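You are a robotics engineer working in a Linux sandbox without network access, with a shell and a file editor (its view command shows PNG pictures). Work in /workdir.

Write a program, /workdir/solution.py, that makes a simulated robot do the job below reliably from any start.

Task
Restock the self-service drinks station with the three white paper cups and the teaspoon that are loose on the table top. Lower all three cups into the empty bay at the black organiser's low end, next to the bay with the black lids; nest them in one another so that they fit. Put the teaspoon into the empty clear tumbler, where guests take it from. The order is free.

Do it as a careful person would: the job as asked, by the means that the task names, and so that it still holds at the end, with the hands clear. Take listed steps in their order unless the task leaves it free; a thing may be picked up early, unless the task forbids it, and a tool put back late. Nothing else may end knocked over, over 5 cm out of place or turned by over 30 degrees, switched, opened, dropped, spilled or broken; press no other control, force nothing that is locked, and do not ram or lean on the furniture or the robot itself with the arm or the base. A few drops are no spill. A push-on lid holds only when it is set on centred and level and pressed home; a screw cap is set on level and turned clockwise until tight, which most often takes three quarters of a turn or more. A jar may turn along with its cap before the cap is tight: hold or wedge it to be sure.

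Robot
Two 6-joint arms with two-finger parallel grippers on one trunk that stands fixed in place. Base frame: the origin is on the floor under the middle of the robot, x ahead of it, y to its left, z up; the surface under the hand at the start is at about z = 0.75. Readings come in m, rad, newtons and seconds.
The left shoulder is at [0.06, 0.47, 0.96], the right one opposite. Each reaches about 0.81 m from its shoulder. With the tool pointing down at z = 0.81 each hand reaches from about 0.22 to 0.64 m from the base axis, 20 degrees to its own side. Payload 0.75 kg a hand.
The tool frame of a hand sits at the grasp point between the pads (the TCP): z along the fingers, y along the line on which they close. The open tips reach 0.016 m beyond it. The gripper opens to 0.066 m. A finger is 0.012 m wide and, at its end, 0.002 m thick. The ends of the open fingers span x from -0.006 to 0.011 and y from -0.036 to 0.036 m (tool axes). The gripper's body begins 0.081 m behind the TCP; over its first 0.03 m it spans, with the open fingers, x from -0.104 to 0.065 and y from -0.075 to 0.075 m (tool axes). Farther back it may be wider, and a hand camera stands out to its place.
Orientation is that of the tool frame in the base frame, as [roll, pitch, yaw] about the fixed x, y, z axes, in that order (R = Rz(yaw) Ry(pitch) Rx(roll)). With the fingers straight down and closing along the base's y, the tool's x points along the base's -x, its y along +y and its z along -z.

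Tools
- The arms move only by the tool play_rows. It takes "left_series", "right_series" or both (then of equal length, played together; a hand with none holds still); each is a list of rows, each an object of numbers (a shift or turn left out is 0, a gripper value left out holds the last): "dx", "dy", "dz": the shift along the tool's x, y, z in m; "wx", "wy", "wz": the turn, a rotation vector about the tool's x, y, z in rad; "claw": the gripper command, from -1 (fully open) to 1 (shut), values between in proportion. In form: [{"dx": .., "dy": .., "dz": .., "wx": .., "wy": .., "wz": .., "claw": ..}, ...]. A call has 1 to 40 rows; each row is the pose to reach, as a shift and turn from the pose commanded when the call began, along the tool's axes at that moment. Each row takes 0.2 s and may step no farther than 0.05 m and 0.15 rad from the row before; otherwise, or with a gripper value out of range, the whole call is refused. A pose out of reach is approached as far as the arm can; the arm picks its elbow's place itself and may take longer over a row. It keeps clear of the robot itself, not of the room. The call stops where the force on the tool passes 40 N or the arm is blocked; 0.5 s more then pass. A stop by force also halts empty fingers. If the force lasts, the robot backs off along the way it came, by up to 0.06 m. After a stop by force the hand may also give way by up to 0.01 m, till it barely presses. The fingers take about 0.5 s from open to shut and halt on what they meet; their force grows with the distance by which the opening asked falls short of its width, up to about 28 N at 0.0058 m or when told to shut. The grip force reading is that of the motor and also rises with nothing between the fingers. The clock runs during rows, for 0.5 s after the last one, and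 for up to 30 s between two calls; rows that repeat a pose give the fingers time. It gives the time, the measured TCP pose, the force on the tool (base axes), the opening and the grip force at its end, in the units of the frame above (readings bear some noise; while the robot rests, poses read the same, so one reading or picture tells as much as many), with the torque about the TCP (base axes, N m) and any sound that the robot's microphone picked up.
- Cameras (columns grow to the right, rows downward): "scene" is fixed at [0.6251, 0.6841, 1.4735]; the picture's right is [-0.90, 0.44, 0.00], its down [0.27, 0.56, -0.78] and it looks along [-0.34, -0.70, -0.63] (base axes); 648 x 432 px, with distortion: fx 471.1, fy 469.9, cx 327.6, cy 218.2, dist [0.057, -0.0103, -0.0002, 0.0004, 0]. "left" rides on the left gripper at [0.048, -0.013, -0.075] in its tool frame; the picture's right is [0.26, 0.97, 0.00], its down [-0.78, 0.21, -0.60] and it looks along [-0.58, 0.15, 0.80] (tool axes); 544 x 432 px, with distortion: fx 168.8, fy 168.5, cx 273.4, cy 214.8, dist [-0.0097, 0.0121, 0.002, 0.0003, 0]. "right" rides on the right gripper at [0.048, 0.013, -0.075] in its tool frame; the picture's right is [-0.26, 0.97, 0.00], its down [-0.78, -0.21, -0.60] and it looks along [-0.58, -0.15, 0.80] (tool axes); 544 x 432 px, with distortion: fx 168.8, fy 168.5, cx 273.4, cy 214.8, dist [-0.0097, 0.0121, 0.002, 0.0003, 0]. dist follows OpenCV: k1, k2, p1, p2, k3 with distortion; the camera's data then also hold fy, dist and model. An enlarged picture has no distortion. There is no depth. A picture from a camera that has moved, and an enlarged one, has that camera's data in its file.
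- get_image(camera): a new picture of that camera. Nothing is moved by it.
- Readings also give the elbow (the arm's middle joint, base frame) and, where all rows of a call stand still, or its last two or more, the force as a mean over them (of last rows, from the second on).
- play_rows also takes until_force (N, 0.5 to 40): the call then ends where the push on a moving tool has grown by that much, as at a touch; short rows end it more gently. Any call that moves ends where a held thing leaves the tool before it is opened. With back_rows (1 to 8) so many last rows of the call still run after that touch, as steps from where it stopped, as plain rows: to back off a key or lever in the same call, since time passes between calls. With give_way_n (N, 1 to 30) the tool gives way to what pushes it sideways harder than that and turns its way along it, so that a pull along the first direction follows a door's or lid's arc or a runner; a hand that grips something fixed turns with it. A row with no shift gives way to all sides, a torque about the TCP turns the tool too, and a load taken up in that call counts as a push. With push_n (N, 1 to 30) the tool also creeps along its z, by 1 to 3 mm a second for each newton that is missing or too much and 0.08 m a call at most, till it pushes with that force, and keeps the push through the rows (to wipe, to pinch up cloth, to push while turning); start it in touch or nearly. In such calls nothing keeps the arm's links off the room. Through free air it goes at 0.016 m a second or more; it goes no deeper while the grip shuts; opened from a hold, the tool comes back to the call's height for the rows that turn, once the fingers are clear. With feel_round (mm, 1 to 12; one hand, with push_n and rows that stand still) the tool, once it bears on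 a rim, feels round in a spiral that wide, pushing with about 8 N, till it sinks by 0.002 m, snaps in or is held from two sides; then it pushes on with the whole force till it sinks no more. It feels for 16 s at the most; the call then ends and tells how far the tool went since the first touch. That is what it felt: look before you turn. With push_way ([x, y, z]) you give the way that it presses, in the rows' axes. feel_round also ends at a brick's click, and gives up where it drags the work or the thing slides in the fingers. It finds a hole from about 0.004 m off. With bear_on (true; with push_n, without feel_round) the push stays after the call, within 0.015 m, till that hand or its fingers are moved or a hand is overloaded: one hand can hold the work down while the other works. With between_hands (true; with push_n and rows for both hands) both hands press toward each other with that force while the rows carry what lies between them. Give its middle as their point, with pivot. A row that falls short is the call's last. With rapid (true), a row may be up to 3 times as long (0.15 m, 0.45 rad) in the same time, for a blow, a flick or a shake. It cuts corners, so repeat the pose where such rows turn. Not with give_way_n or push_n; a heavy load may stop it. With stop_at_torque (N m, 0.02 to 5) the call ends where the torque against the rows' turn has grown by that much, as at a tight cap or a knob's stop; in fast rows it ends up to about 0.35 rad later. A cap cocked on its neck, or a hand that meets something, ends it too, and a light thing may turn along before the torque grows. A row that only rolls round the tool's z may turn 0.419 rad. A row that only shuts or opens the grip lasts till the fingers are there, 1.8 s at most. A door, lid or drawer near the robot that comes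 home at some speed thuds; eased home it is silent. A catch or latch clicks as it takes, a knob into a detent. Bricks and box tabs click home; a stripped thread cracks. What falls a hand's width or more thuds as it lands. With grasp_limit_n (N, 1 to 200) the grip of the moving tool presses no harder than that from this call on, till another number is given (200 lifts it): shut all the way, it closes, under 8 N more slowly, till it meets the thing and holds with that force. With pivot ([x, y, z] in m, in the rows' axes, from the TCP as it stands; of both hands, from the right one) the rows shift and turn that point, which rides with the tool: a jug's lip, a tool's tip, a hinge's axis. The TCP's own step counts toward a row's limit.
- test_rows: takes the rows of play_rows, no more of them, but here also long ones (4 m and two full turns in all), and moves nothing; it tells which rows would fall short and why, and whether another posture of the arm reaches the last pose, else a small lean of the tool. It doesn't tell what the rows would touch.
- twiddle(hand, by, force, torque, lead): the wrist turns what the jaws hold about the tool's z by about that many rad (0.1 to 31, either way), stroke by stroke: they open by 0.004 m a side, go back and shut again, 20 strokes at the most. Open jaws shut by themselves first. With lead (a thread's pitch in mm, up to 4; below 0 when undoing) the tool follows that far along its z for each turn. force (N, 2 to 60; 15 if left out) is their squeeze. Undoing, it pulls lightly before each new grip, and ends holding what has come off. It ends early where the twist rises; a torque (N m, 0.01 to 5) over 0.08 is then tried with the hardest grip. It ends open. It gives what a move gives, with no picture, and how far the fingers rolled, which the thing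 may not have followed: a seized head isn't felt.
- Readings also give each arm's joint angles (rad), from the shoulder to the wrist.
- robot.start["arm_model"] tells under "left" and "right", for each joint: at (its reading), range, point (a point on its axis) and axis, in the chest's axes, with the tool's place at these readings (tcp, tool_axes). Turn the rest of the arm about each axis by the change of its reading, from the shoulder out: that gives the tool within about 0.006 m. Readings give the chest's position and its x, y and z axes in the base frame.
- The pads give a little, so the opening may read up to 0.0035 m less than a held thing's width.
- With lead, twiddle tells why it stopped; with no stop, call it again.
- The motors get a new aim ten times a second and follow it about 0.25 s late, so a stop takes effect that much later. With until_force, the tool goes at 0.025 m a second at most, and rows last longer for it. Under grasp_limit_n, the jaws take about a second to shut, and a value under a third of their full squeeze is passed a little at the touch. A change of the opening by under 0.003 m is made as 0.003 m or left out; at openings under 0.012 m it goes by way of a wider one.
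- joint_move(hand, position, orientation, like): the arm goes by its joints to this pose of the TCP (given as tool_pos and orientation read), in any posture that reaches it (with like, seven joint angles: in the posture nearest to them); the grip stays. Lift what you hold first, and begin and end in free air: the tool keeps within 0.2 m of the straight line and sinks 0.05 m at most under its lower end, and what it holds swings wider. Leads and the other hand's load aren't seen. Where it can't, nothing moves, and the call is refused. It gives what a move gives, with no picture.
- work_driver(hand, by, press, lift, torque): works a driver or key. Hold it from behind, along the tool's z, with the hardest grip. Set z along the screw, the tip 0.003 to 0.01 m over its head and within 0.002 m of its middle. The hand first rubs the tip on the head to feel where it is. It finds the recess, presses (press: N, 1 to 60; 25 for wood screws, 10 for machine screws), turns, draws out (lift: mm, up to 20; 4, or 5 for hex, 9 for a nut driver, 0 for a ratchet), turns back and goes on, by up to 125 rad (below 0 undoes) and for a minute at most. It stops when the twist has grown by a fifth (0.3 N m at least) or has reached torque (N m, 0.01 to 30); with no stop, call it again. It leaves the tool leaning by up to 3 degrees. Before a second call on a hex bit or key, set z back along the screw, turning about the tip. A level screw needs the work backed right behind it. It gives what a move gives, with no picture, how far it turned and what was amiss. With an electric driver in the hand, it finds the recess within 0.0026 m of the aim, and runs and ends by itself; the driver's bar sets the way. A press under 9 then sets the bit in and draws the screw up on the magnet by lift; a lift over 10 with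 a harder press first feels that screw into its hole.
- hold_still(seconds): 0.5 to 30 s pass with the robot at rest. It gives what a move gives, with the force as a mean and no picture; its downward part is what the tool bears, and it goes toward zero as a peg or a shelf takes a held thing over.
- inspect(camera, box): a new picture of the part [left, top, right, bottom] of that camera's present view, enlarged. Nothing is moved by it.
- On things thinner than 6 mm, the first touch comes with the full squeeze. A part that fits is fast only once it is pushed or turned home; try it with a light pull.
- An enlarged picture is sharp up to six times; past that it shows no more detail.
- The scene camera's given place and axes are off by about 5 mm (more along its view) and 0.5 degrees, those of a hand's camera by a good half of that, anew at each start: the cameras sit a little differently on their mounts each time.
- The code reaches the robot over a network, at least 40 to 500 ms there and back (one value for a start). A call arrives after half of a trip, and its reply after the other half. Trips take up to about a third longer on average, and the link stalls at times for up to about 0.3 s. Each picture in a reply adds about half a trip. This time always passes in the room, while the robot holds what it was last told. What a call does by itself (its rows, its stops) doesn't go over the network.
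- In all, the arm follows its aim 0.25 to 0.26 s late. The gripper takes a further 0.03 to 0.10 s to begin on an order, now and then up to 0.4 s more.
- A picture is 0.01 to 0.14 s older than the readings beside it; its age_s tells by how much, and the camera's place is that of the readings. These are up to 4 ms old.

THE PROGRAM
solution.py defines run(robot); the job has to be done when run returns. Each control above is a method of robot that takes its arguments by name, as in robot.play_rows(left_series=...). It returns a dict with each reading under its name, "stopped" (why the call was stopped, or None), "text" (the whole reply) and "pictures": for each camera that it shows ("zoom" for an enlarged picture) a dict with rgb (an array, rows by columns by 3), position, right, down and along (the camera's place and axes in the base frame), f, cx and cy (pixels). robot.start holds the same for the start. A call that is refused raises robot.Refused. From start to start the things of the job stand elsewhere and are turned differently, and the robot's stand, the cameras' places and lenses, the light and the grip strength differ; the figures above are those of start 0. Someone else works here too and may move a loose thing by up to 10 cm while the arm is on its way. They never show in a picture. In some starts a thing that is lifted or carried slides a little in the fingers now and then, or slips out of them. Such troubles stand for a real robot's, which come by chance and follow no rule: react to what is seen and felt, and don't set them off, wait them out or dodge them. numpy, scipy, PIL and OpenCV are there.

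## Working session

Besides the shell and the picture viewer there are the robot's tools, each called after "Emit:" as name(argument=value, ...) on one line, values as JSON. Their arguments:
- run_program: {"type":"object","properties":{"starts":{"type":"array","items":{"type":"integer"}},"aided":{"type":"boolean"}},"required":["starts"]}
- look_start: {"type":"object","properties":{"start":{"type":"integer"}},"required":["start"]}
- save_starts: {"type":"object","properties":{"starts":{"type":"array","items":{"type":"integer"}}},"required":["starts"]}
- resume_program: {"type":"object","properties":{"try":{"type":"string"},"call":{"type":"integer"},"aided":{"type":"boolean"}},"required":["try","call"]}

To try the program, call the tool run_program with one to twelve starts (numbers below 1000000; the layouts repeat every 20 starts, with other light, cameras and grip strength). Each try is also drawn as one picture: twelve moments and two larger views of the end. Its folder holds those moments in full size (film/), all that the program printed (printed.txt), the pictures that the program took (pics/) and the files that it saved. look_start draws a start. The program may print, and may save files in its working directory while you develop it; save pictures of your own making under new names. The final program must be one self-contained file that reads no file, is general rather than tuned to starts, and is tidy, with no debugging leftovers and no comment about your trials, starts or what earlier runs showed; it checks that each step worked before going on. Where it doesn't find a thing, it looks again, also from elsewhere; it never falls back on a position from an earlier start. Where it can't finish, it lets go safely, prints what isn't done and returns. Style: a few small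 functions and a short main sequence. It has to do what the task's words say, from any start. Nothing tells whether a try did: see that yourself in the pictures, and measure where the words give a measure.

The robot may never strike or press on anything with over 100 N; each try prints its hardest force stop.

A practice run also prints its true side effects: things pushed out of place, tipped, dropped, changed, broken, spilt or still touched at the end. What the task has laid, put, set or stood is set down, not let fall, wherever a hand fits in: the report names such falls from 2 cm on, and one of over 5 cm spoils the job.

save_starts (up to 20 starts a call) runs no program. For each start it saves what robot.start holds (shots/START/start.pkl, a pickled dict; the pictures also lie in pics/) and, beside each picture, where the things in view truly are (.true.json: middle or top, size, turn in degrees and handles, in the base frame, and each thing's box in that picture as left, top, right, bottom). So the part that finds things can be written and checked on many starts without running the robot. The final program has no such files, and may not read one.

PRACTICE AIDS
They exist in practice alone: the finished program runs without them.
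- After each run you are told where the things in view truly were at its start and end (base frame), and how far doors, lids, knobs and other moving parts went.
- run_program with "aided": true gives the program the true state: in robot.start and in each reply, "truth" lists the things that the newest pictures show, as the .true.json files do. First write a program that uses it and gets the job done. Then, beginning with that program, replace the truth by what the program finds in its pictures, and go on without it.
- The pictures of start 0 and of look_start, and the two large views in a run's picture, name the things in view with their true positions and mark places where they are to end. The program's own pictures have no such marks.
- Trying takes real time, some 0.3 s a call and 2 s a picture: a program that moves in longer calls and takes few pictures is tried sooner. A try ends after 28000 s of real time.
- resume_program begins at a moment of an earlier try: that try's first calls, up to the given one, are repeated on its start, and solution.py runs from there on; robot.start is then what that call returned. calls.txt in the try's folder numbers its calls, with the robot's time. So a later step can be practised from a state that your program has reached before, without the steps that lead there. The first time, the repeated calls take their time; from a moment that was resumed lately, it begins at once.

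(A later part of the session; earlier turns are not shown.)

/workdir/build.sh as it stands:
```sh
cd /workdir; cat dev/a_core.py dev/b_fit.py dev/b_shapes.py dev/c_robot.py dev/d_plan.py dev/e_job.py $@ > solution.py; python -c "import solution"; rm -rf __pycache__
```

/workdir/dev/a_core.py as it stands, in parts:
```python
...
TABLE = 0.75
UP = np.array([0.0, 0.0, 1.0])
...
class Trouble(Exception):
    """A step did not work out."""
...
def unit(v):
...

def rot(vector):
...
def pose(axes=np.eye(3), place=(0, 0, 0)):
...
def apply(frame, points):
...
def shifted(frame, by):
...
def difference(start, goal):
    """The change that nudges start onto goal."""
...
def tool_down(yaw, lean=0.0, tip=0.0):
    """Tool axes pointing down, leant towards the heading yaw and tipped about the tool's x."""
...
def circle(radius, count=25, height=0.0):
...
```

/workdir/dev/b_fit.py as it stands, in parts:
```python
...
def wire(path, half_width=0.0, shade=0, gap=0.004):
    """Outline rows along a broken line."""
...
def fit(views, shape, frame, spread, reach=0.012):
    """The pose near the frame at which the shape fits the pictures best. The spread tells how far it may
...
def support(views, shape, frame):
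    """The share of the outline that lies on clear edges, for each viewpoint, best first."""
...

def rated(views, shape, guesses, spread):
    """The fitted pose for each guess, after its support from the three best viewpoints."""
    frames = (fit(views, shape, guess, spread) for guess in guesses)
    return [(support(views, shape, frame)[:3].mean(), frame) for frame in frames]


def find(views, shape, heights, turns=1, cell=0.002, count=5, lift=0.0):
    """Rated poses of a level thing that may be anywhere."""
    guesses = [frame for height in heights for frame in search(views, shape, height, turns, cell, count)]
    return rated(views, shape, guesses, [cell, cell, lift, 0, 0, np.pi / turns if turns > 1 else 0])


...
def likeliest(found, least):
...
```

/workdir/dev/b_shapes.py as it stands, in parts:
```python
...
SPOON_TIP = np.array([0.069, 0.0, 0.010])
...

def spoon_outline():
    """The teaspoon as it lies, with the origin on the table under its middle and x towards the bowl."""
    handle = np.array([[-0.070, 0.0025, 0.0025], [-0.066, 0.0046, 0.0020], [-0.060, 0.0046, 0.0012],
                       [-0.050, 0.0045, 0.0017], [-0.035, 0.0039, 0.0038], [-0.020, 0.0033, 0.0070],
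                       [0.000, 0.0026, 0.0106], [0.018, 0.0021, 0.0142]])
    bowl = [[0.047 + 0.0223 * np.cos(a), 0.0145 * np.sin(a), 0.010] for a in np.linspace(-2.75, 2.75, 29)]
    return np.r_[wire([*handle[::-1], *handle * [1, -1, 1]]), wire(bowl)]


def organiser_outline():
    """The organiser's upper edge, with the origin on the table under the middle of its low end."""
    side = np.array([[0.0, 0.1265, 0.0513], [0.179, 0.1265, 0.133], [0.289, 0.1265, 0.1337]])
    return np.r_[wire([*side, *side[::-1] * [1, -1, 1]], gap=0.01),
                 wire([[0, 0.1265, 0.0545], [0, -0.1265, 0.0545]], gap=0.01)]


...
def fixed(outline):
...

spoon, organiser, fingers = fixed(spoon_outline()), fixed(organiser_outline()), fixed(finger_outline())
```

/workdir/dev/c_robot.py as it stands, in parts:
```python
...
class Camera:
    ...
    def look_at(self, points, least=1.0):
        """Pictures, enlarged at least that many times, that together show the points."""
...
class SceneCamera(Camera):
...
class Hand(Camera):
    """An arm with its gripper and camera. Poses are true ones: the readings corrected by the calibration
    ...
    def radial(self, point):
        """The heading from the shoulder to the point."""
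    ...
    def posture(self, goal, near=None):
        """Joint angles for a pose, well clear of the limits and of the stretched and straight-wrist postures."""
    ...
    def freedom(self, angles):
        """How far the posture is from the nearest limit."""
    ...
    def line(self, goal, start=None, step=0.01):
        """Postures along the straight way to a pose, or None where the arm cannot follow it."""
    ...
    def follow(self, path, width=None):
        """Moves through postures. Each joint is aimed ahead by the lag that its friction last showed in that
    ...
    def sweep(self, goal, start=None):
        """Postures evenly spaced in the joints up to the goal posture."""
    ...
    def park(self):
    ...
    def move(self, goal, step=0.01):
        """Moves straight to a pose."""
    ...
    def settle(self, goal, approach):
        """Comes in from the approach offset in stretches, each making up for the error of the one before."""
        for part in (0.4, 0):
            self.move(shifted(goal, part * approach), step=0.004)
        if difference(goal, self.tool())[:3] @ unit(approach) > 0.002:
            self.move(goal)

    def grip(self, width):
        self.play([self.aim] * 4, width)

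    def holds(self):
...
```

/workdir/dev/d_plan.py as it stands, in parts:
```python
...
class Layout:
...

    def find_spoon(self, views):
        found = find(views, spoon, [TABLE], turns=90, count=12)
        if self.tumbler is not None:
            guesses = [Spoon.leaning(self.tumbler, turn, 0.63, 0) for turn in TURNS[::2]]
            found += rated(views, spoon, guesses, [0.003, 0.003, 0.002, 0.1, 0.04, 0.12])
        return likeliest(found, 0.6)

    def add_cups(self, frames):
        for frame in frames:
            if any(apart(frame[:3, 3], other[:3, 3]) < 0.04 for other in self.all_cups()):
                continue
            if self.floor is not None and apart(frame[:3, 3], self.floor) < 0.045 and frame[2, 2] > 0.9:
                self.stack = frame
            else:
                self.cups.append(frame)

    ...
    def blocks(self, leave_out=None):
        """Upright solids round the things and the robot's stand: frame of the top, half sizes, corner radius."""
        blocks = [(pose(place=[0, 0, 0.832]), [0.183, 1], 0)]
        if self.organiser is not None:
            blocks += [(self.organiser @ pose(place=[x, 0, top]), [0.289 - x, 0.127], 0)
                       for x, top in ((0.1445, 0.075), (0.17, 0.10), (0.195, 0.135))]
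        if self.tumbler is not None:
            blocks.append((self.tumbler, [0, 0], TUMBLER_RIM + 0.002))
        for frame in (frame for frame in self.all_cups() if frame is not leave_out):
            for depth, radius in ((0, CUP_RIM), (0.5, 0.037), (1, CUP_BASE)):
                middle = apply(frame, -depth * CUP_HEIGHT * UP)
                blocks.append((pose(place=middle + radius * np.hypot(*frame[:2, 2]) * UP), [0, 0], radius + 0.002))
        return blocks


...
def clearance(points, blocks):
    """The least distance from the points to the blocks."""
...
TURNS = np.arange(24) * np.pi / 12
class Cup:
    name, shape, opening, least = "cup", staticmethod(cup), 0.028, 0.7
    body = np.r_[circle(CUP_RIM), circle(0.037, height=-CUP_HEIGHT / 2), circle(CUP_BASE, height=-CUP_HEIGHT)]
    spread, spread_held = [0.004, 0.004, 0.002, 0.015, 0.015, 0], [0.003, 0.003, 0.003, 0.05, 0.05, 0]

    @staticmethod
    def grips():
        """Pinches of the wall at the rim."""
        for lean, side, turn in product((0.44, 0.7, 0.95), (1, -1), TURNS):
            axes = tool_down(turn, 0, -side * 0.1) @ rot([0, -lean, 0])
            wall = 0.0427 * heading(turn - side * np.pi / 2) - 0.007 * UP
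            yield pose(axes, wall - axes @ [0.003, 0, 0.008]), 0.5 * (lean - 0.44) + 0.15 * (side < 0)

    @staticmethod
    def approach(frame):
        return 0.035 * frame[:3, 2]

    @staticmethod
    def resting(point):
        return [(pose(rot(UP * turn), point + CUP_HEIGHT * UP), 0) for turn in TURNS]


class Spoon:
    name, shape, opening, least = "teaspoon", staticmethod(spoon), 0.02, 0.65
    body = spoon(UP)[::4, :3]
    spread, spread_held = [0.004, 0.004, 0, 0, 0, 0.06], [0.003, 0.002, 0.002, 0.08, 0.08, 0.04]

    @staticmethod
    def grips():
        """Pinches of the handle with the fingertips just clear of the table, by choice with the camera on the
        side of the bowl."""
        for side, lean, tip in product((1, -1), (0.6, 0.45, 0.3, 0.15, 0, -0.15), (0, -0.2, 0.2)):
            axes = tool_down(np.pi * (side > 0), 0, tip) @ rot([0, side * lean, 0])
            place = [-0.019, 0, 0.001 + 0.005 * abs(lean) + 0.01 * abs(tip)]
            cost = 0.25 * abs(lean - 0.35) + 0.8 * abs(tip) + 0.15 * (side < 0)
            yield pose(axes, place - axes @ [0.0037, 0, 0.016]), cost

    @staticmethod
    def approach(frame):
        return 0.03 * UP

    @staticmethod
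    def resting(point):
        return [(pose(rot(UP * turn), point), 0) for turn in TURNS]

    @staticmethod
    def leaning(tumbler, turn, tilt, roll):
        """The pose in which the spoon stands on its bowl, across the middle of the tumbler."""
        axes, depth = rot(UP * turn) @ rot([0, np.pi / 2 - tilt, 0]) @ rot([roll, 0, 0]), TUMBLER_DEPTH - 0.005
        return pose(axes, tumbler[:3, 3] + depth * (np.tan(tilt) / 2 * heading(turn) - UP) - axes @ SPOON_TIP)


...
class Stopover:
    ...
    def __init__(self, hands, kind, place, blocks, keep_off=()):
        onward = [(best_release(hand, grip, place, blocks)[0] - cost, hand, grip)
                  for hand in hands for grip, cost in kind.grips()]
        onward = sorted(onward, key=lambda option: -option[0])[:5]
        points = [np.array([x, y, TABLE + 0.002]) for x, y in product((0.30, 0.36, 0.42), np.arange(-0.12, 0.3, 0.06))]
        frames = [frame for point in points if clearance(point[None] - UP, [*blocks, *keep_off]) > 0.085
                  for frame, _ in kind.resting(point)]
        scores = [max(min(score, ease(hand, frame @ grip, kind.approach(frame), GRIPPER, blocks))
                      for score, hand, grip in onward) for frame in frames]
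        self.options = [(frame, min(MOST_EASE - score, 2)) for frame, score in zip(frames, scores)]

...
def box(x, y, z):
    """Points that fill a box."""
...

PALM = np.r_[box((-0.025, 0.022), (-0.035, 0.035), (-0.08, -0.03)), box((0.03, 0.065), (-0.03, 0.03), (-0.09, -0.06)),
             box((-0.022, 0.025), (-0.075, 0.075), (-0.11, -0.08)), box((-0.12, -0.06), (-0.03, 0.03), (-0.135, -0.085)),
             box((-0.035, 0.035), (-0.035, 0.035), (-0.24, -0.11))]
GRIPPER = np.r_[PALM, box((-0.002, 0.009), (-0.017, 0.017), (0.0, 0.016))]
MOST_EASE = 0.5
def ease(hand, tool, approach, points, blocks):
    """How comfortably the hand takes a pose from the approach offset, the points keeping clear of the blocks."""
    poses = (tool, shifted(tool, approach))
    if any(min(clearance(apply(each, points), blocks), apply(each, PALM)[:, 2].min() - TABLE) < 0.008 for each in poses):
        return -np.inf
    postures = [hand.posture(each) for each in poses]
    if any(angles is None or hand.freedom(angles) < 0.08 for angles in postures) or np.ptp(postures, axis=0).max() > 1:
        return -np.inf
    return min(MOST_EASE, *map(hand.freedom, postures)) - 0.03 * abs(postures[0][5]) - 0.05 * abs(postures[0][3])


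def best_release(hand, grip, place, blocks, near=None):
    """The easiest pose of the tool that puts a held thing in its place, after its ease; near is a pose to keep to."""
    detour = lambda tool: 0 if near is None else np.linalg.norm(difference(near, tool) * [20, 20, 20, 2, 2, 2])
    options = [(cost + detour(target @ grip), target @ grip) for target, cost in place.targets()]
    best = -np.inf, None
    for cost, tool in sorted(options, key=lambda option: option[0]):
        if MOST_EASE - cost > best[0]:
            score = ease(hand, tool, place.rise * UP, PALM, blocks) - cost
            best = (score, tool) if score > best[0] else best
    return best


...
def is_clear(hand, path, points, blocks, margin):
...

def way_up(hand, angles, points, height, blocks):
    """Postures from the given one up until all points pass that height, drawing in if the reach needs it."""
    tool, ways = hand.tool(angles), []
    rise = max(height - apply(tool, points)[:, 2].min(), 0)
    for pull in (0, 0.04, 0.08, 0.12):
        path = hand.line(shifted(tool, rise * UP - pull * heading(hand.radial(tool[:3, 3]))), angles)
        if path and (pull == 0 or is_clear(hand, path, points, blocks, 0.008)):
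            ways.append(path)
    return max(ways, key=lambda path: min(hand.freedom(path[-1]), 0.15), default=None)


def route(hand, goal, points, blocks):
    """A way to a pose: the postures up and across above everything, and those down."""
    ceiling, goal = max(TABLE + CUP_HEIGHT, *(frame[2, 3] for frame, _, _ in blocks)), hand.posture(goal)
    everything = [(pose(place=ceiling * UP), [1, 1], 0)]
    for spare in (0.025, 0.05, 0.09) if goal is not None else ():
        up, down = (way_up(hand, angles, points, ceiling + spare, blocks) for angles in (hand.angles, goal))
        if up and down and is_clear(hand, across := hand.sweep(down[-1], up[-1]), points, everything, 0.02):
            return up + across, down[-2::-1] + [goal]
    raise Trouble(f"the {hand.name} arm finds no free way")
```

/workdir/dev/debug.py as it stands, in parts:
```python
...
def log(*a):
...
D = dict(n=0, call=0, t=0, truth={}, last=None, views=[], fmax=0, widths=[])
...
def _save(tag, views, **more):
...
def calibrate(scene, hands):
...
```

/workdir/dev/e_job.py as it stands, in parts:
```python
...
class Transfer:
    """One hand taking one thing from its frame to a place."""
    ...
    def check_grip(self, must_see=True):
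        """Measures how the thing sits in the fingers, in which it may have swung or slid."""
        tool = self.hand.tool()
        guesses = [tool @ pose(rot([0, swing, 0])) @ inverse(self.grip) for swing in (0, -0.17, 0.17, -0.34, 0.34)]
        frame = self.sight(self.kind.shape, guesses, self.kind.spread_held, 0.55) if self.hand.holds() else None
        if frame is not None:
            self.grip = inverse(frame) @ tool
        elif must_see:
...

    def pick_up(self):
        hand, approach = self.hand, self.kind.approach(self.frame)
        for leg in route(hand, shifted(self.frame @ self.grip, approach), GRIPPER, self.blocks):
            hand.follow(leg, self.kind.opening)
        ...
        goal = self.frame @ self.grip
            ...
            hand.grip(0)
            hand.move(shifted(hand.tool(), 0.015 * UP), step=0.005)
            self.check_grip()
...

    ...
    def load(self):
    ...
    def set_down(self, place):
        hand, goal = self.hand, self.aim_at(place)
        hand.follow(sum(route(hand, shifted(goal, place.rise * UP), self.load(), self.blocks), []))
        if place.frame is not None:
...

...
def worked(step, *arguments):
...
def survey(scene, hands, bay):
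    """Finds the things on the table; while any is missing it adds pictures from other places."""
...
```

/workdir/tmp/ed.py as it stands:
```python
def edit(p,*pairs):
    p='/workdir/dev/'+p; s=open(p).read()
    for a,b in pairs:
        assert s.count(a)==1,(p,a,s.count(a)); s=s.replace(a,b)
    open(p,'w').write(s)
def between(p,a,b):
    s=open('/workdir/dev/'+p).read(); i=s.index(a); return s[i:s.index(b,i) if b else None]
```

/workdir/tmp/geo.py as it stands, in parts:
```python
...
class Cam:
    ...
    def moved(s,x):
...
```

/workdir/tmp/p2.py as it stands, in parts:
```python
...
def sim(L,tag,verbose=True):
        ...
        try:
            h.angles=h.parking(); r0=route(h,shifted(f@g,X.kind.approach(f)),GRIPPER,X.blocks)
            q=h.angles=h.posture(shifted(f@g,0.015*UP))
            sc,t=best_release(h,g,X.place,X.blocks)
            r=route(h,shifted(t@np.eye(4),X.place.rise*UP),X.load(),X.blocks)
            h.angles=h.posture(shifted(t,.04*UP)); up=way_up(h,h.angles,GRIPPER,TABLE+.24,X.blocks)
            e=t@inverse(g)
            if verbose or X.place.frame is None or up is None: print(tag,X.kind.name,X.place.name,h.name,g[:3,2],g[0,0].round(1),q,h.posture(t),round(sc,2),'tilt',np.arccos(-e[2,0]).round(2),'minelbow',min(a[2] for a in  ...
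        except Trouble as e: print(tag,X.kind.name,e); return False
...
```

```bash
cd /workdir/tmp && rm -rf dev_v3 && cp -r ../dev dev_v3 && cat > x1.py <<'E'
from ed import *
edit('b_shapes.py',
(between('b_shapes.py','def spoon_outline():','def organiser_outline'),
'''def spoon_parts():
    """Handle and bowl of the teaspoon as it lies, with the origin on the table under its middle and x towards
    the bowl."""
    handle = np.array([[-0.070, 0.0025, 0.0025], [-0.066, 0.0046, 0.0020], [-0.060, 0.0046, 0.0012],
                       [-0.050, 0.0045, 0.0017], [-0.035, 0.0039, 0.0038], [-0.020, 0.0033, 0.0070],
                       [0.000, 0.0026, 0.0106], [0.018, 0.0021, 0.0142]])
    bowl = [[0.047 + 0.0223 * np.cos(a), 0.0145 * np.sin(a), 0.010] for a in np.linspace(-2.75, 2.75, 29)]
    return wire([*handle[::-1], *handle * [1, -1, 1]]), wire(bowl)


'''),
('fixed(spoon_outline())','fixed(np.concatenate(spoon_parts()))'))
edit('b_fit.py',
(between('b_fit.py','def rated(','def find('),
'''def rating(views, shape, frame):
    """The support from the three best viewpoints."""
    return support(views, shape, frame)[:3].mean()


def rated(views, shape, guesses, spread):
    """The fitted pose for each guess, after its rating."""
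    return [(rating(views, shape, frame), frame) for frame in (fit(views, shape, guess, spread) for guess in guesses)]


'''))
edit('c_robot.py',
('''            self.move(goal)

''','''            self.move(goal)
        if np.linalg.norm(difference(goal, self.tool())[:3]) > 0.006:
            raise Trouble(f"the {self.name} arm does not get to its place")

'''))
edit('d_plan.py',
(between('d_plan.py','    def find_spoon','    def add_cups'),
'''    def find_spoon(self, views):
        """On the table or in the tumbler. Handle and bowl must both show, as any straight rim looks like a handle."""
        found = find(views, spoon, [TABLE], turns=90, count=12)
        if self.tumbler is not None:
            guesses = [Spoon.leaning(self.tumbler, turn, 0.63, 0) for turn in TURNS]
            found += rated(views, spoon, guesses, [0.003, 0.003, 0.002, 0.1, 0.04, 0.12])
        return likeliest([(np.sqrt(np.prod([rating(views, fixed(part), frame) for part in spoon_parts()])), frame)
                          for _, frame in found], 0.56)

'''),
('[(pose(place=[0, 0, 0.832]), [0.183, 1], 0)]','[(pose(place=[0, 0, 0.834]), [0.168, 1], 0)]'),
('"teaspoon", staticmethod(spoon), 0.02, 0.65','"teaspoon", staticmethod(spoon), 0.02, 0.58'),
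(between('d_plan.py','PALM = np.r_','GRIPPER = '),
'''PALM = np.r_[box((-0.022, 0.021), (-0.035, 0.035), (-0.045, -0.03)), box((-0.025, 0.032), (-0.04, 0.04), (-0.08, -0.06)),
             box((0.03, 0.065), (-0.03, 0.03), (-0.11, -0.078)), box((-0.022, 0.025), (-0.075, 0.075), (-0.11, -0.08)),
             box((-0.12, -0.06), (-0.03, 0.03), (-0.135, -0.085)), box((-0.035, 0.035), (-0.035, 0.035), (-0.24, -0.11))]
'''),
(between('d_plan.py','    poses = (tool, shifted(tool, approach))','def best_release'),
'''    poses = (tool, shifted(tool, approach))
    gap = min(min(clearance(apply(each, points), blocks), apply(each, PALM)[:, 2].min() - TABLE) for each in poses)
    postures = [hand.posture(each) if gap > 0.008 else None for each in poses]
    if any(angles is None or hand.freedom(angles) < 0.08 for angles in postures) or np.ptp(postures, axis=0).max() > 1:
        return -np.inf
    return min(MOST_EASE, 20 * gap, *map(hand.freedom, postures)) - np.abs(postures[0][[3, 5]]) @ [0.05, 0.03]


'''),
(between('d_plan.py','def way_up',None),
'''def way_up(hand, angles, points, height, blocks):
    """Postures from the given one up until all points pass that height. If the reach needs it, the way draws
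    in towards the table in front of the shoulder."""
    tool, ways = hand.tool(angles), []
    rise = max(height - apply(tool, points)[:, 2].min(), 0)
    inward = unit((hand.shoulder + [0.25, 0, 0] - tool[:3, 3]) * [1, 1, 0])
    for pull in (0, 0.04, 0.08, 0.12):
        path = hand.line(shifted(tool, rise * UP + pull * inward), angles)
        if path and (pull == 0 or is_clear(hand, path, points, blocks, 0.008)):
            ways.append(path)
            if hand.freedom(path[-1]) > 0.15:
                break
    return max(ways, key=lambda path: hand.freedom(path[-1]), default=None)


def route(hand, goal, points, blocks, least_height):
    """A way to a pose: the postures up and across, and those down. It keeps as low as it may, and wide of the
    round things, which someone may have moved."""
    goal = hand.posture(goal)
    if goal is not None:
        wide = [(frame, half, radius + 0.1 * (radius > 0)) for frame, half, radius in blocks]
        wide.append((pose(place=(least_height - 0.025) * UP), [1, 1], 0))
        ups, downs = ([way_up(hand, angles, points, least_height + 0.03 * step, blocks) for step in range(8)]
                      for angles in (hand.angles, goal))
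        for i, j in sorted(product(range(8), repeat=2), key=lambda steps: 1.5 * steps[0] + steps[1]):
            up, down = ups[i], downs[j]
            if up and down and is_clear(hand, across := hand.sweep(down[-1], up[-1]), points, wide, 0.02):
                return up + across, down[-2::-1] + [goal]
    raise Trouble(f"the {hand.name} arm finds no free way")
'''),
(between('d_plan.py','        """Pinches of the handle','    @staticmethod\n    def approach(frame):\n        return 0.03 * UP'),
'''        """Pinches of the handle with the fingertips just clear of the table, by choice near the neck, where it
        arches highest, and with the camera on the side of the bowl."""
        spots = [(-0.019, 0), (-0.004, 0), (0.008, 0)] + [(0.004, tip) for tip in (-0.4, -0.2, 0.2, 0.4)]
        for (along, tip), side, lean in product(spots, (1, -1), (0.6, 0.45, 0.3, 0.15, 0, -0.15)):
            axes = tool_down(np.pi * (side > 0), 0, tip) @ rot([0, side * lean, 0])
            place = [along, 0, 0.001 + 0.005 * abs(lean) + 0.01 * abs(tip)]
            cost = 0.25 * abs(lean - 0.35) + 0.8 * abs(tip) + 0.15 * (side < 0) + 6 * abs(along + 0.004)
            yield pose(axes, place - axes @ [0.0037, 0, 0.016]), cost

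'''),
('''                  for hand in hands for grip, cost in kind.grips()]
        onward''','''                  for hand in hands for grip, cost in kind.grips() if cost < 0.15]
        onward'''))
edit('e_job.py',
('approach), GRIPPER, self.blocks):','approach), GRIPPER, self.blocks, TABLE + 0.155):'),
('self.load(), self.blocks), []))','self.load(), self.blocks, TABLE + 0.06), []))'),
('0.015 * UP), step=0.005)','0.025 * UP), step=0.005)'),
('self.kind.spread_held, 0.55)','self.kind.spread_held, 0.5)'))
E
python x1.py && sed -i 's/GRIPPER,X.blocks)$/GRIPPER,X.blocks,TABLE+.155)/; s/X.load(),X.blocks)/X.load(),X.blocks,TABLE+.06)/; s/0.015\*UP/0.025*UP/' p2.py && sed -i "s/g\[0,0\].round(1),q/g[0,0].round(1),apply(g,[.0037,0,.016])[0].round(3),q/; s/'NOUP'/'carry',np.array([apply(h.tool(a),X.load())[:,2].min()-TABLE for a in sum(r,[])])[::4],'minx',min(h.tool(a)[0,3] for a in sum(r,[])).round(2),'NOUP'/" p2.py && (python p2.py 0 1 2 3 4 5 6 7 8 > p2a.txt & python p2.py 9 10 11 12 13 14 15 16 17 18 19 > p2b.txt; wait); cat p2a.txt p2b.txt | cut -c1-260
```

```text
0 cup organiser left [-0.02 -0.43 -0.9 ] 0.3 -0.041 [ 0.52  0.29  1.78  0.51  0.92 -1.62] [ 0.54  0.65  1.25  0.18  0.82 -0.62] 0.25 tilt 1.57 minelbow 1.0 carry [0.03 0.07 0.11 0.15 0.15 0.16 0.17 0.17 0.17 0.14] minx 0.41  3.7
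0 cup stack left [ 0.09  0.64 -0.76] -0.3 0.042 [ 0.66  0.57  1.42 -0.6   1.55  2.07] [ 0.41  0.57  1.42  0.73  0.75 -1.38] 0.37 tilt 1.57 minelbow 1.07 carry [0.03 0.07 0.11 0.15 0.15 0.14 0.14 0.15 0.15 0.15 0.15 0.16 0.16 0.18 0.19 0.21 0.24 0.21 0.17] minx
0 cup stack left [ 0.26  0.6  -0.76] -0.4 0.039 [ 1.17  0.44  1.65 -0.49  1.58  2.31] [ 0.41  0.55  1.4   0.7   0.78 -1.34] 0.32 tilt 1.57 minelbow 0.92 carry [0.03 0.07 0.09 0.09 0.1  0.11 0.11 0.12 0.13 0.14 0.15 0.16 0.17 0.18 0.2  0.22 0.25 0.26 0.22 0.19]
0 teaspoon tumbler right [ 0.15 -0.   -0.99] 1.0 -0.019 [0.89 0.88 1.08 0.13 1.27 0.91] [ 0.32  0.91  1.07  0.78  1.64 -2.18] 0.14 tilt 0.52 minelbow 0.89 carry [0.04 0.07 0.11 0.12 0.12 0.12 0.13 0.13 0.13 0.13 0.12 0.12 0.11 0.12 0.11] minx 0.38  9.1
1 cup organiser left [ 0.43 -0.02 -0.9 ] -0.9 -0.008 [ 0.86  0.37  1.66 -0.44  0.84  0.82] [ 0.45  0.57  1.4   0.24  0.77 -0.75] 0.41 tilt 1.57 minelbow 0.95 carry [0.03 0.07 0.11 0.15 0.15 0.15 0.16 0.16 0.16 0.17 0.18 0.16 0.13] minx 0.43  2.5
1 cup stack left [ 0.32  0.29 -0.9 ] -0.8 0.023 [ 0.69  0.03  2.15 -0.55  0.97  1.51] [ 0.45  0.54  1.37  0.23  0.82 -0.74] 0.3 tilt 1.57 minelbow 0.95 carry [0.03 0.07 0.11 0.15 0.15 0.15 0.16 0.16 0.16 0.16 0.16 0.17 0.17 0.17 0.18] minx 0.37  2.8
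1 cup stack left [-0.02 -0.43 -0.9 ] 0.3 -0.041 [ 0.62 -0.21  2.43  0.56  0.75 -1.62] [ 0.45  0.53  1.34  0.22  0.86 -0.73] 0.24 tilt 1.57 minelbow 0.99 carry [0.03 0.07 0.11 0.15 0.16 0.17 0.17 0.18 0.18 0.18 0.19 0.18 0.18 0.18 0.18 0.17] minx 0.25  4.3
1 teaspoon table right [ 0.15  0.   -0.99] -1.0 -0.004 [ 1.13  0.55  1.72 -0.07  0.73  0.36] [ 0.99  0.64  1.65  0.16  0.76 -0.96] 0.19 tilt 1.57 minelbow 1.59 carry [0.03 0.06 0.06 0.06 0.06 0.06] minx 0.27  70.5
1 teaspoon tumbler right [ 0.43 -0.   -0.9 ] 0.9 -0.004 [0.87 0.53 1.85 0.68 0.61 1.64] [ 0.59  0.83  1.13 -0.07  0.58  0.11] 0.26 tilt 0.52 minelbow 1.01 carry [0.04 0.06 0.08 0.09 0.1  0.11 0.12 0.13 0.14 0.16 0.18 0.15 0.11] minx 0.3  7.3
2 cup organiser left [ 0.43  0.09 -0.9 ] -0.9 0.003 [ 0.87  0.24  1.87 -0.52  0.89  1.15] [ 0.45  0.57  1.4   0.24  0.77 -0.75] 0.41 tilt 1.57 minelbow 0.95 carry [0.03 0.07 0.11 0.15 0.15 0.15 0.15 0.16 0.16 0.16 0.17 0.17 0.18 0.15 0.12] minx 0.39  2.6
2 cup stack left [ 0.39  0.2  -0.9 ] -0.9 0.014 [ 0.55  0.11  2.05 -0.54  0.81  1.13] [ 0.45  0.54  1.37  0.23  0.82 -0.74] 0.3 tilt 1.57 minelbow 0.95 carry [0.03 0.07 0.11 0.15 0.15 0.16 0.16 0.16 0.16 0.17 0.17 0.17 0.18 0.16] minx 0.43  3.3
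2 cup stack left [-0.02 -0.43 -0.9 ] 0.3 -0.041 [ 0.66 -0.34  2.54  0.55  0.75 -1.57] [ 0.45  0.53  1.34  0.22  0.86 -0.73] 0.24 tilt 1.57 minelbow 0.99 carry [0.03 0.07 0.11 0.13 0.14 0.15 0.16 0.17 0.17 0.18 0.18 0.18 0.18 0.18 0.18 0.17 0.17] minx 0.21  4.4
2 teaspoon table right [-0.15  0.   -0.99] 1.0 -0.004 [ 1.15  0.67  1.49  0.17  0.93 -1.25] [ 0.81  0.64  1.65  0.2   0.82 -1.42] 0.25 tilt 1.57 minelbow 1.35 carry [0.03 0.07 0.09 0.11 0.13 0.14 0.1  0.06] minx 0.24  56.0
2 teaspoon tumbler right [ 0.43 -0.   -0.9 ] 0.9 -0.004 [ 1.05  0.77  1.37 -0.41  1.27 -0.87] [ 0.44  0.52  1.72  0.72  0.51 -1.18] 0.19 tilt 0.52 minelbow 1.26 carry [0.04 0.07 0.11 0.12 0.12 0.12 0.12 0.13 0.13 0.14 0.16 0.17 0.16 0.12] minx 0.35  8.6
3 teaspoon tumbler right [ 0.43 -0.   -0.9 ] 0.9 -0.004 [0.99 0.81 1.29 0.01 1.49 0.03] [ 0.56  0.8   1.17 -0.04  0.56  0.06] 0.26 tilt 0.52 minelbow 1.05 carry [0.03 0.06 0.08 0.09 0.11 0.13 0.16 0.2  0.18 0.15 0.11] minx 0.29  7.6
4 teaspoon tumbler right [ 0.43 -0.   -0.9 ] 0.9 -0.004 [ 0.97  0.88  1.16 -0.18  0.67 -2.77] [ 0.53  0.56  1.64 -0.65  0.49  1.03] 0.2 tilt 0.52 minelbow 0.97 carry [0.04 0.07 0.11 0.15 0.18 0.18 0.18 0.17 0.17 0.17 0.16 0.15 0.15 0.14 0.13 0.12 0.12 0.11 0.1
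5 teaspoon tumbler right [ 0.43 -0.   -0.9 ] 0.9 -0.004 [0.78 0.69 1.53 0.58 0.84 1.55] [ 0.62  0.83  1.12 -0.1   0.6   0.17] 0.25 tilt 0.52 minelbow 0.89 carry [0.04 0.07 0.11 0.12 0.13 0.13 0.13 0.13 0.13 0.14 0.15 0.12] minx 0.36  3.0
6 teaspoon tumbler left [ 0.3  -0.   -0.96] 1.0 -0.019 [0.71 0.71 1.44 0.36 0.9  1.77] [ 0.87  1.03  0.91  1.15  0.42 -1.34] -0.15 tilt 0.2 minelbow 0.83 carry [0.04 0.07 0.11 0.15 0.15 0.15 0.15 0.15 0.15 0.15 0.14 0.13 0.12 0.12 0.11 0.11 0.11 0.11] minx 0.4
7 teaspoon tumbler left [ 0.43 -0.   -0.9 ] 0.9 -0.004 [0.74 0.65 1.61 0.38 1.2  0.71] [ 0.8   1.    0.92 -0.04  0.3   0.05] -0.06 tilt 0.2 minelbow 0.82 carry [0.04 0.07 0.11 0.15 0.14 0.13 0.12 0.12 0.13 0.15 0.17 0.15 0.12] minx 0.31  26.6
8 teaspoon table left [ 0.  0. -1.] 1.0 -0.004 [ 1.18  0.68  1.47 -0.    0.99 -1.29] [ 0.98  0.59  1.75 -0.    0.8  -0.33] 0.07 tilt 1.57 minelbow 1.32 carry [0.03 0.06 0.06 0.06 0.06 0.06] minx 0.24  66.7
8 teaspoon tumbler right [ 0.56 -0.   -0.83] 0.8 -0.004 [1.04 0.91 1.14 0.63 0.75 1.95] [ 0.75  0.86  1.11 -0.66  0.56  0.94] 0.05 tilt 0.2 minelbow 0.99 carry [0.04 0.06 0.08 0.09 0.09 0.1  0.12 0.14 0.16 0.16 0.13] minx 0.3  14.7
9 teaspoon tumbler right [ 0.43 -0.   -0.9 ] 0.9 -0.004 [ 1.03  0.76  1.4  -0.06  1.43 -0.12] [ 0.54  0.78  1.22 -0.02  0.54  0.03] 0.26 tilt 0.52 minelbow 1.11 carry [0.03 0.06 0.07 0.09 0.1  0.12 0.15 0.18 0.2  0.17 0.13] minx 0.28  5.9
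10 teaspoon tumbler right [ 0.3  -0.   -0.96] 1.0 -0.019 [ 1.02  0.51  1.83 -0.42  0.78 -1.47] [ 0.43  0.81  1.2   0.74  0.62 -1.11] 0.3 tilt 0.52 minelbow 1.0 carry [0.04 0.07 0.11 0.12 0.12 0.12 0.12 0.12 0.12 0.12 0.12 0.13 0.14 0.15 0.12] minx 0.33  20.0
11 teaspoon tumbler right [ 0.15 -0.   -0.99] 1.0 -0.019 [0.77 0.84 1.17 0.1  1.25 0.66] [ 0.8   0.84  1.21 -0.95  1.29  1.97] 0.14 tilt 0.52 minelbow 1.0 carry [0.04 0.07 0.11 0.12 0.11 0.11 0.12 0.13 0.14] minx 0.42  8.4
12 teaspoon tumbler right [ 0.56  0.32 -0.76] 0.8 0.004 [1.05 0.7  1.63 1.09 0.58 2.07] [ 0.54  0.58  1.58 -0.22  0.48 -0.04] 0.19 tilt 0.52 minelbow 1.33 carry [0.03 0.06 0.07 0.08 0.1  0.1  0.11 0.11 0.12 0.12 0.13 0.15 0.16 0.17 0.13] minx 0.24  33.9
13 teaspoon tumbler right [ 0.43 -0.   -0.9 ] 0.9 -0.004 [0.91 0.89 1.13 0.11 1.56 0.23] [ 0.7   0.57  1.62 -0.57  0.46  0.89] 0.21 tilt 0.52 minelbow 0.99 carry [0.04 0.07 0.11 0.12 0.12 0.12 0.13 0.13 0.14 0.16 0.18 0.15 0.11] minx 0.32  9.3
14 teaspoon table right [ 0.  0. -1.] 1.0 -0.004 [ 1.24  0.81  1.21 -0.    1.12 -0.68] [ 0.98  0.58  1.76 -0.    0.8  -0.85] 0.29 tilt 1.57 minelbow 1.04 carry [0.03 0.06 0.06 0.06 0.06 0.06 0.06 0.06] minx 0.23  61.2
14 teaspoon tumbler right [ 0.3  -0.   -0.96] 1.0 -0.019 [ 1.11  0.69  1.48 -0.21  1.21 -0.63] [ 0.68  0.79  1.24 -0.82  1.18  1.82] 0.29 tilt 0.52 minelbow 0.96 carry [0.04 0.06 0.08 0.09 0.1  0.11 0.12 0.13 0.14 0.15 0.17 0.16 0.12] minx 0.29  9.0
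15 teaspoon table left [ 0.    0.2  -0.98] 1.0 0.004 [0.85 0.9  1.04 0.04 1.   1.37] [ 0.96  0.73  1.46  0.22  1.02 -0.48] 0.24 tilt 1.57 minelbow 0.93 carry [0.03 0.07 0.11 0.12 0.12 0.12 0.12 0.12 0.12 0.12 0.1  0.06] minx 0.3  39.3
15 teaspoon tumbler right [ 0.43 -0.   -0.9 ] 0.9 -0.004 [1.02 0.78 1.35 0.48 0.75 2.01] [ 0.54  0.54  1.67  0.76  0.61 -1.34] 0.19 tilt 0.52 minelbow 1.23 carry [0.04 0.07 0.09 0.1  0.11 0.12 0.13 0.13 0.13 0.13 0.13 0.14 0.15 0.12] minx 0.3  7.1
16 teaspoon tumbler right [ 0.3  -0.   -0.96] 1.0 -0.019 [0.89 0.89 1.1  0.02 1.46 0.05] [ 0.58  0.85  1.11  0.32  0.46 -0.45] 0.23 tilt 0.52 minelbow 0.93 carry [0.03 0.07 0.1  0.1  0.1  0.12 0.14 0.16 0.16 0.13] minx 0.36  10.9
17 teaspoon tumbler right [ 0.15 -0.   -0.99] 1.0 -0.019 [0.96 0.9  1.05 0.11 1.3  0.77] [ 0.93  0.91  1.09 -0.97  1.22  1.84] 0.14 tilt 0.52 minelbow 0.94 carry [0.04 0.07 0.11 0.12 0.12 0.12 0.13 0.15 0.17 0.16 0.13] minx 0.35  9.1
18 teaspoon tumbler right [ 0.43 -0.   -0.9 ] 0.9 -0.004 [ 1.11  1.01  0.89 -0.48  1.19 -1.6 ] [ 0.36  0.4   1.94  0.88  0.49 -1.42] 0.18 tilt 0.52 minelbow 0.89 carry [0.03 0.07 0.1  0.12 0.12 0.12 0.12 0.12 0.12 0.12 0.12 0.12 0.13 0.13 0.14 0.14 0.15 0.12] 
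19 teaspoon table left [ 0.15 -0.   -0.99] 1.0 -0.004 [1.06 0.63 1.57 0.1  0.81 2.6 ] [ 1.02  0.66  1.62 -0.09  0.99 -0.5 ] 0.13 tilt 1.57 minelbow 1.43 carry [0.03 0.06 0.06 0.06 0.06 0.06 0.06 0.06 0.06 0.06 0.06] minx 0.29  98.9
19 teaspoon tumbler right [ 0.56 -0.   -0.83] 0.8 -0.004 [1.09 0.85 1.27 0.54 0.54 2.26] [ 0.54  0.83  1.11 -0.01  0.59  0.02] 0.17 tilt 0.36 minelbow 0.97 carry [0.04 0.06 0.08 0.09 0.1  0.1  0.11 0.11 0.12 0.13 0.14 0.14 0.12] minx 0.3  16.1
```

```bash
cd /workdir/tmp && python - <<'E'
from ed import *
edit('d_plan.py',('key=lambda steps: 1.5 * steps[0] + steps[1]','key=np.linalg.norm'))
E
cat > ../dev/exp7.py <<'E'


def spoon_truth():
    return [t for t in D['last'].get('truth', []) if t['name'] == 'teaspoon']
class Spot:
    name, frame, rise = 'table', None, 0.05
    def targets(self): return Spoon.resting(np.array([0.37, -0.07, TABLE + 0.002]))
def _run(robot):
    scene, hands = SceneCamera(robot), [Hand(robot, "left"), Hand(robot, "right")]
    calibrate(scene, hands)
    layout = survey(scene, hands, None)
    def true_frame():
        robot.get_image(camera='scene'); t = spoon_truth()
        if not t: return None, None
        t = t[0]; return pose(rot(UP * np.radians(t['yaw'])), [*t['centre'][:2], TABLE]), t
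    f0, _ = true_frame(); off = layout.spoon[:3, 3] - f0[:3, 3]; log('offset', off)
    rng = np.random.default_rng(int(abs(off[0]) * 1e6))
    for k in range(10):
        f, t = true_frame(); log('TRUE', k, t and (t['centre'], t['tilt'], t['yaw'], t['foot_top_z']))
        if f is None or t['centre'][2] < 0.7: break
        if t['tilt'] > 35:
            survey(scene, hands, layout.bay); log('FLIPPED', t)
            h = hands[1]; c = np.array(t['centre']) + off; views = []
            for yaw, lean, d in product((0, 1.2, -1.2), (0.0, 0.5), (0.08,)):
                q = h.posture(pose(tool_down(h.radial(c) + yaw, lean), c + d * UP))
                if q is not None and clearance(apply(h.tool(q), GRIPPER), layout.blocks()) > 0.03:
                    if worked(lambda: h.follow(sum(route(h, h.tool(q), GRIPPER, layout.blocks(), TABLE + 0.155), []))):
                        views += h.look_at(c + circle(0.08))
            views += scene.look_at(c + circle(0.08)); _save('flipped', views, truth=t, off=off)
            break
        T = Transfer(scene, hands, layout.blocks(), Spoon, shifted(f, off), Spot())
        if T.hand is None: log('no grip'); break
        log('  grip at', apply(T.grip, [.0037, 0, .016]), T.grip[:3, 2])
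        if not worked(T.pick_up):
            worked(T.rise); T.hand.park(); continue
        h = T.hand; ok = False
        for _ in range(60):
            tilt, z = rng.choice([1.5, 1.2, 0.9, 0.55]), rng.uniform(0.05, 0.14)
            axes = rot(UP * rng.uniform(0, 6.3)) @ rot([0, np.pi / 2 - tilt, 0]) @ rot([rng.uniform(-.3, .3), 0, 0])
            goal = pose(axes, np.array([0.38, -0.07, TABLE + z]) - axes @ SPOON_TIP * [0, 0, 1]) @ T.grip
            if ease(h, goal, 0.01 * UP, T.load(), T.blocks) > 0: ok = True; break
        if ok and worked(lambda: h.follow(sum(route(h, goal, T.load(), T.blocks, TABLE + 0.06), []))):
            worked(T.check_grip); log('  DROP tilt', tilt, 'z', round(z, 2))
        worked(h.grip, 0.022); worked(T.rise); h.park()
E
cd /workdir && sh build.sh dev/debug.py dev/exp7.py
```

```text
(no output)
```

Emit:
run_program(starts=[0,5,16,17], aided=true)

```text
start 0: the program ran to its end; ended at 584 s after 182 calls; force stops 0; side effects: none; picture: runs/011_start0/film.png
truly, at the start (base frame, m): paper cup middle [0.451, 0.171, 0.815], turned 73.0 degrees; front left organiser bay top [0.596, 0.163, 0.753], turned -90.0 degrees; paper cup middle [0.422, 0.314, 0.815], turned 23.0 degrees; paper cup middle [0.249, 0.207, 0.815], turned -137.0 degrees; teaspoon middle [0.351, -0.042, 0.757], turned 176.0 degrees; tumbler middle [0.483, -0.198, 0.796], turned 140.0 degrees; cup lid middle [0.596, 0.037, 0.791], turned 120.0 degrees; cup lid middle [0.596, 0.037, 0.785], turned 30.0 degrees; cup lid middle [0.596, 0.037, 0.779], turned -60.0 degrees; cup lid middle [0.313, 0.481, 0.779], turned -115.0 degrees
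truly, at the end (base frame, m): paper cup middle [0.451, 0.171, 0.815], turned 73.0 degrees; front left organiser bay top [0.596, 0.163, 0.753], turned -90.0 degrees; paper cup middle [0.422, 0.314, 0.815], turned 23.0 degrees; paper cup middle [0.249, 0.207, 0.815], turned -137.0 degrees; teaspoon middle [0.466, -0.148, 0.757], turned -131.0 degrees; tumbler middle [0.485, -0.2, 0.796], turned 140.0 degrees; sponge middle [0.285, -0.82, 0.766]; cup lid middle [0.313, 0.481, 0.779], turned -115.0 degrees; cup lid middle [0.313, 0.481, 0.773], turned 178.0 degrees; cup lid middle [0.313, 0.481, 0.767], turned 110.0 degrees; plastic bag middle [0.38, 0.497, 0.773]; cup lid middle [0.44, 0.509, 0.785], turned -48.0 degrees
85 the teaspoon is no longer where it was
105 the right arm stopped: stopped in row 5 (right hand): the held thing left the tool; the commanded pose is now the measured one
151 the right arm stopped: stopped in row 4 (right hand): the held thing left the tool; the commanded pose is now the measured one

start 5: the program ran to its end; ended at 792 s after 206 calls; force stops 0; side effects: none; picture: runs/011_start5/film.png
truly, at the start (base frame, m): paper cup middle [0.422, 0.145, 0.815], turned 128.0 degrees; front left organiser bay top [0.596, 0.163, 0.753], turned -90.0 degrees; paper cup middle [0.415, 0.29, 0.815], turned -118.0 degrees; paper cup middle [0.266, 0.21, 0.815], turned -47.0 degrees; teaspoon middle [0.357, -0.043, 0.757], turned 114.0 degrees; tumbler middle [0.584, -0.105, 0.796], turned 154.0 degrees; cup lid middle [0.313, 0.481, 0.779], turned -115.0 degrees; cup lid middle [0.313, 0.481, 0.773], turned 178.0 degrees; cup lid middle [0.313, 0.481, 0.767], turned 110.0 degrees; plastic bag middle [0.38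, 0.497, 0.773]; wooden tray middle [0.378, 0.486, 0.758], turned -90.0 degrees; cup lid middle [0.44, 0.509, 0.785], turned -48.0 degrees; cup lid middle [0.44, 0.509, 0.779], turned -115.0 degrees; cup lid middle [0.44, 0.509, 0.773], turned 177.0 degrees; cup lid middle [0.44, 0.509, 0.767], turned 110.0 degrees; cup lid middle [0.596, 0.037, 0.791], turned 120.0 degrees
truly, at the end (base frame, m): paper cup middle [0.422, 0.145, 0.815], turned 128.0 degrees; front left organiser bay top [0.596, 0.163, 0.753], turned -90.0 degrees; paper cup middle [0.415, 0.29, 0.815], turned -118.0 degrees; paper cup middle [0.266, 0.21, 0.815], turned -47.0 degrees; teaspoon middle [0.32, -0.021, 0.758], turned -62.0 degrees; tumbler middle [0.584, -0.105, 0.796], turned 154.0 degrees; cup lid middle [0.596, 0.037, 0.791], turned 120.0 degrees; cup lid middle [0.596, 0.037, 0.785], turned 30.0 degrees; cup organiser middle [0.685, 0.108, 0.818], turned -90.0 degrees; cup lid middle [0.313, 0.481, 0.779], turned -115.0 degrees; cup lid middle [0.313, 0.481, 0.773], turned 178.0 degrees; cup lid middle [0.313, 0.481, 0.767], turned 110.0 degrees; plastic bag middle [0.38, 0.497, 0.773]; cup lid middle [0.44, 0.509, 0.785], turned -48.0 degrees
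106 the teaspoon is no longer where it was

start 16: the program ran to its end; ended at 971 s after 324 calls; force stops 0; side effects: none; picture: runs/011_start16/film.png
truly, at the start (base frame, m): paper cup middle [0.443, 0.154, 0.815], turned 75.0 degrees; front left organiser bay top [0.596, 0.163, 0.753], turned -90.0 degrees; paper cup middle [0.403, 0.302, 0.815], turned -164.0 degrees; paper cup middle [0.282, 0.286, 0.815], turned 175.0 degrees; teaspoon middle [0.345, -0.111, 0.757], turned -132.0 degrees; tumbler middle [0.596, -0.093, 0.796], turned 92.0 degrees; cup lid middle [0.313, 0.481, 0.779], turned -115.0 degrees; cup lid middle [0.313, 0.481, 0.773], turned 178.0 degrees; cup lid middle [0.313, 0.481, 0.767], turned 110.0 degrees; plastic bag middle [0.38, 0.497, 0.773]; wooden tray middle [0.378, 0.486, 0.758], turned -89.0 degrees; cup lid middle [0.44, 0.509, 0.785], turned -48.0 degrees; cup lid middle [0.44, 0.509, 0.779], turned -115.0 degrees; cup lid middle [0.44, 0.509, 0.773], turned 177.0 degrees; cup lid middle [0.44, 0.509, 0.767], turned 110.0 degrees; cup lid middle [0.596, 0.037, 0.791], turned 120.0 degrees
truly, at the end (base frame, m): paper cup middle [0.443, 0.154, 0.815], turned 75.0 degrees; front left organiser bay top [0.596, 0.163, 0.753], turned -90.0 degrees; paper cup middle [0.403, 0.302, 0.815], turned -164.0 degrees; paper cup middle [0.282, 0.286, 0.815], turned 175.0 degrees; teaspoon middle [0.433, -0.057, 0.757], turned -162.0 degrees; tumbler middle [0.596, -0.093, 0.796], turned 92.0 degrees; sponge middle [0.285, -0.82, 0.766]; cup lid middle [0.313, 0.481, 0.779], turned -115.0 degrees; cup lid middle [0.313, 0.481, 0.773], turned 178.0 degrees; cup lid middle [0.313, 0.481, 0.767], turned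 110.0 degrees; plastic bag middle [0.38, 0.497, 0.773]; cup lid middle [0.44, 0.509, 0.785], turned -48.0 degrees

start 17: the program ran to its end; ended at 979 s after 273 calls; force stops 0; side effects: none; picture: runs/011_start17/film.png
truly, at the start (base frame, m): paper cup middle [0.453, 0.201, 0.815], turned -27.0 degrees; front left organiser bay top [0.596, 0.213, 0.753], turned -90.0 degrees; paper cup middle [0.4, 0.355, 0.815], turned -4.0 degrees; paper cup middle [0.288, 0.287, 0.815], turned -100.0 degrees; teaspoon middle [0.322, -0.028, 0.757], turned -171.0 degrees; tumbler middle [0.508, -0.102, 0.796], turned 167.0 degrees; cup lid middle [0.313, 0.531, 0.779], turned -115.0 degrees; cup lid middle [0.313, 0.531, 0.773], turned 178.0 degrees; cup lid middle [0.313, 0.531, 0.767], turned 110.0 degrees; plastic bag middle [0.38, 0.547, 0.773]; cup lid middle [0.44, 0.559, 0.785], turned -48.0 degrees; wooden tray middle [0.378, 0.536, 0.758], turned -89.0 degrees; cup lid middle [0.44, 0.559, 0.779], turned -115.0 degrees; cup lid middle [0.44, 0.559, 0.773], turned 177.0 degrees; cup lid middle [0.44, 0.559, 0.767], turned 110.0 degrees; cup lid middle [0.596, 0.087, 0.791], turned 120.0 degrees
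truly, at the end (base frame, m): paper cup middle [0.453, 0.201, 0.815], turned -27.0 degrees; front left organiser bay top [0.596, 0.213, 0.753], turned -90.0 degrees; paper cup middle [0.4, 0.355, 0.815], turned -4.0 degrees; paper cup middle [0.288, 0.287, 0.815], turned -100.0 degrees; teaspoon middle [0.318, -0.037, 0.758], turned -118.0 degrees; tumbler middle [0.508, -0.102, 0.796], turned 167.0 degrees; cup lid middle [0.596, 0.087, 0.791], turned 120.0 degrees; cup lid middle [0.596, 0.087, 0.785], turned 30.0 degrees; cup lid middle [0.313, 0.531, 0.779], turned -115.0 degrees; cup lid middle [0.313, 0.531, 0.773], turned 178.0 degrees; cup lid middle [0.313, 0.531, 0.767], turned 110.0 degrees; plastic bag middle [0.38, 0.547, 0.773]; cup lid middle [0.44, 0.559, 0.785], turned -48.0 degrees; cup lid middle [0.44, 0.559, 0.779], turned -115.0 degrees; wooden tray middle [0.378, 0.536, 0.758], turned -89.0 degrees; cup lid middle [0.44, 0.559, 0.773], turned 177.0 degrees
92 the right arm stopped: stopped in row 10 (right hand): the held thing left the tool; the commanded pose is now the measured one
```

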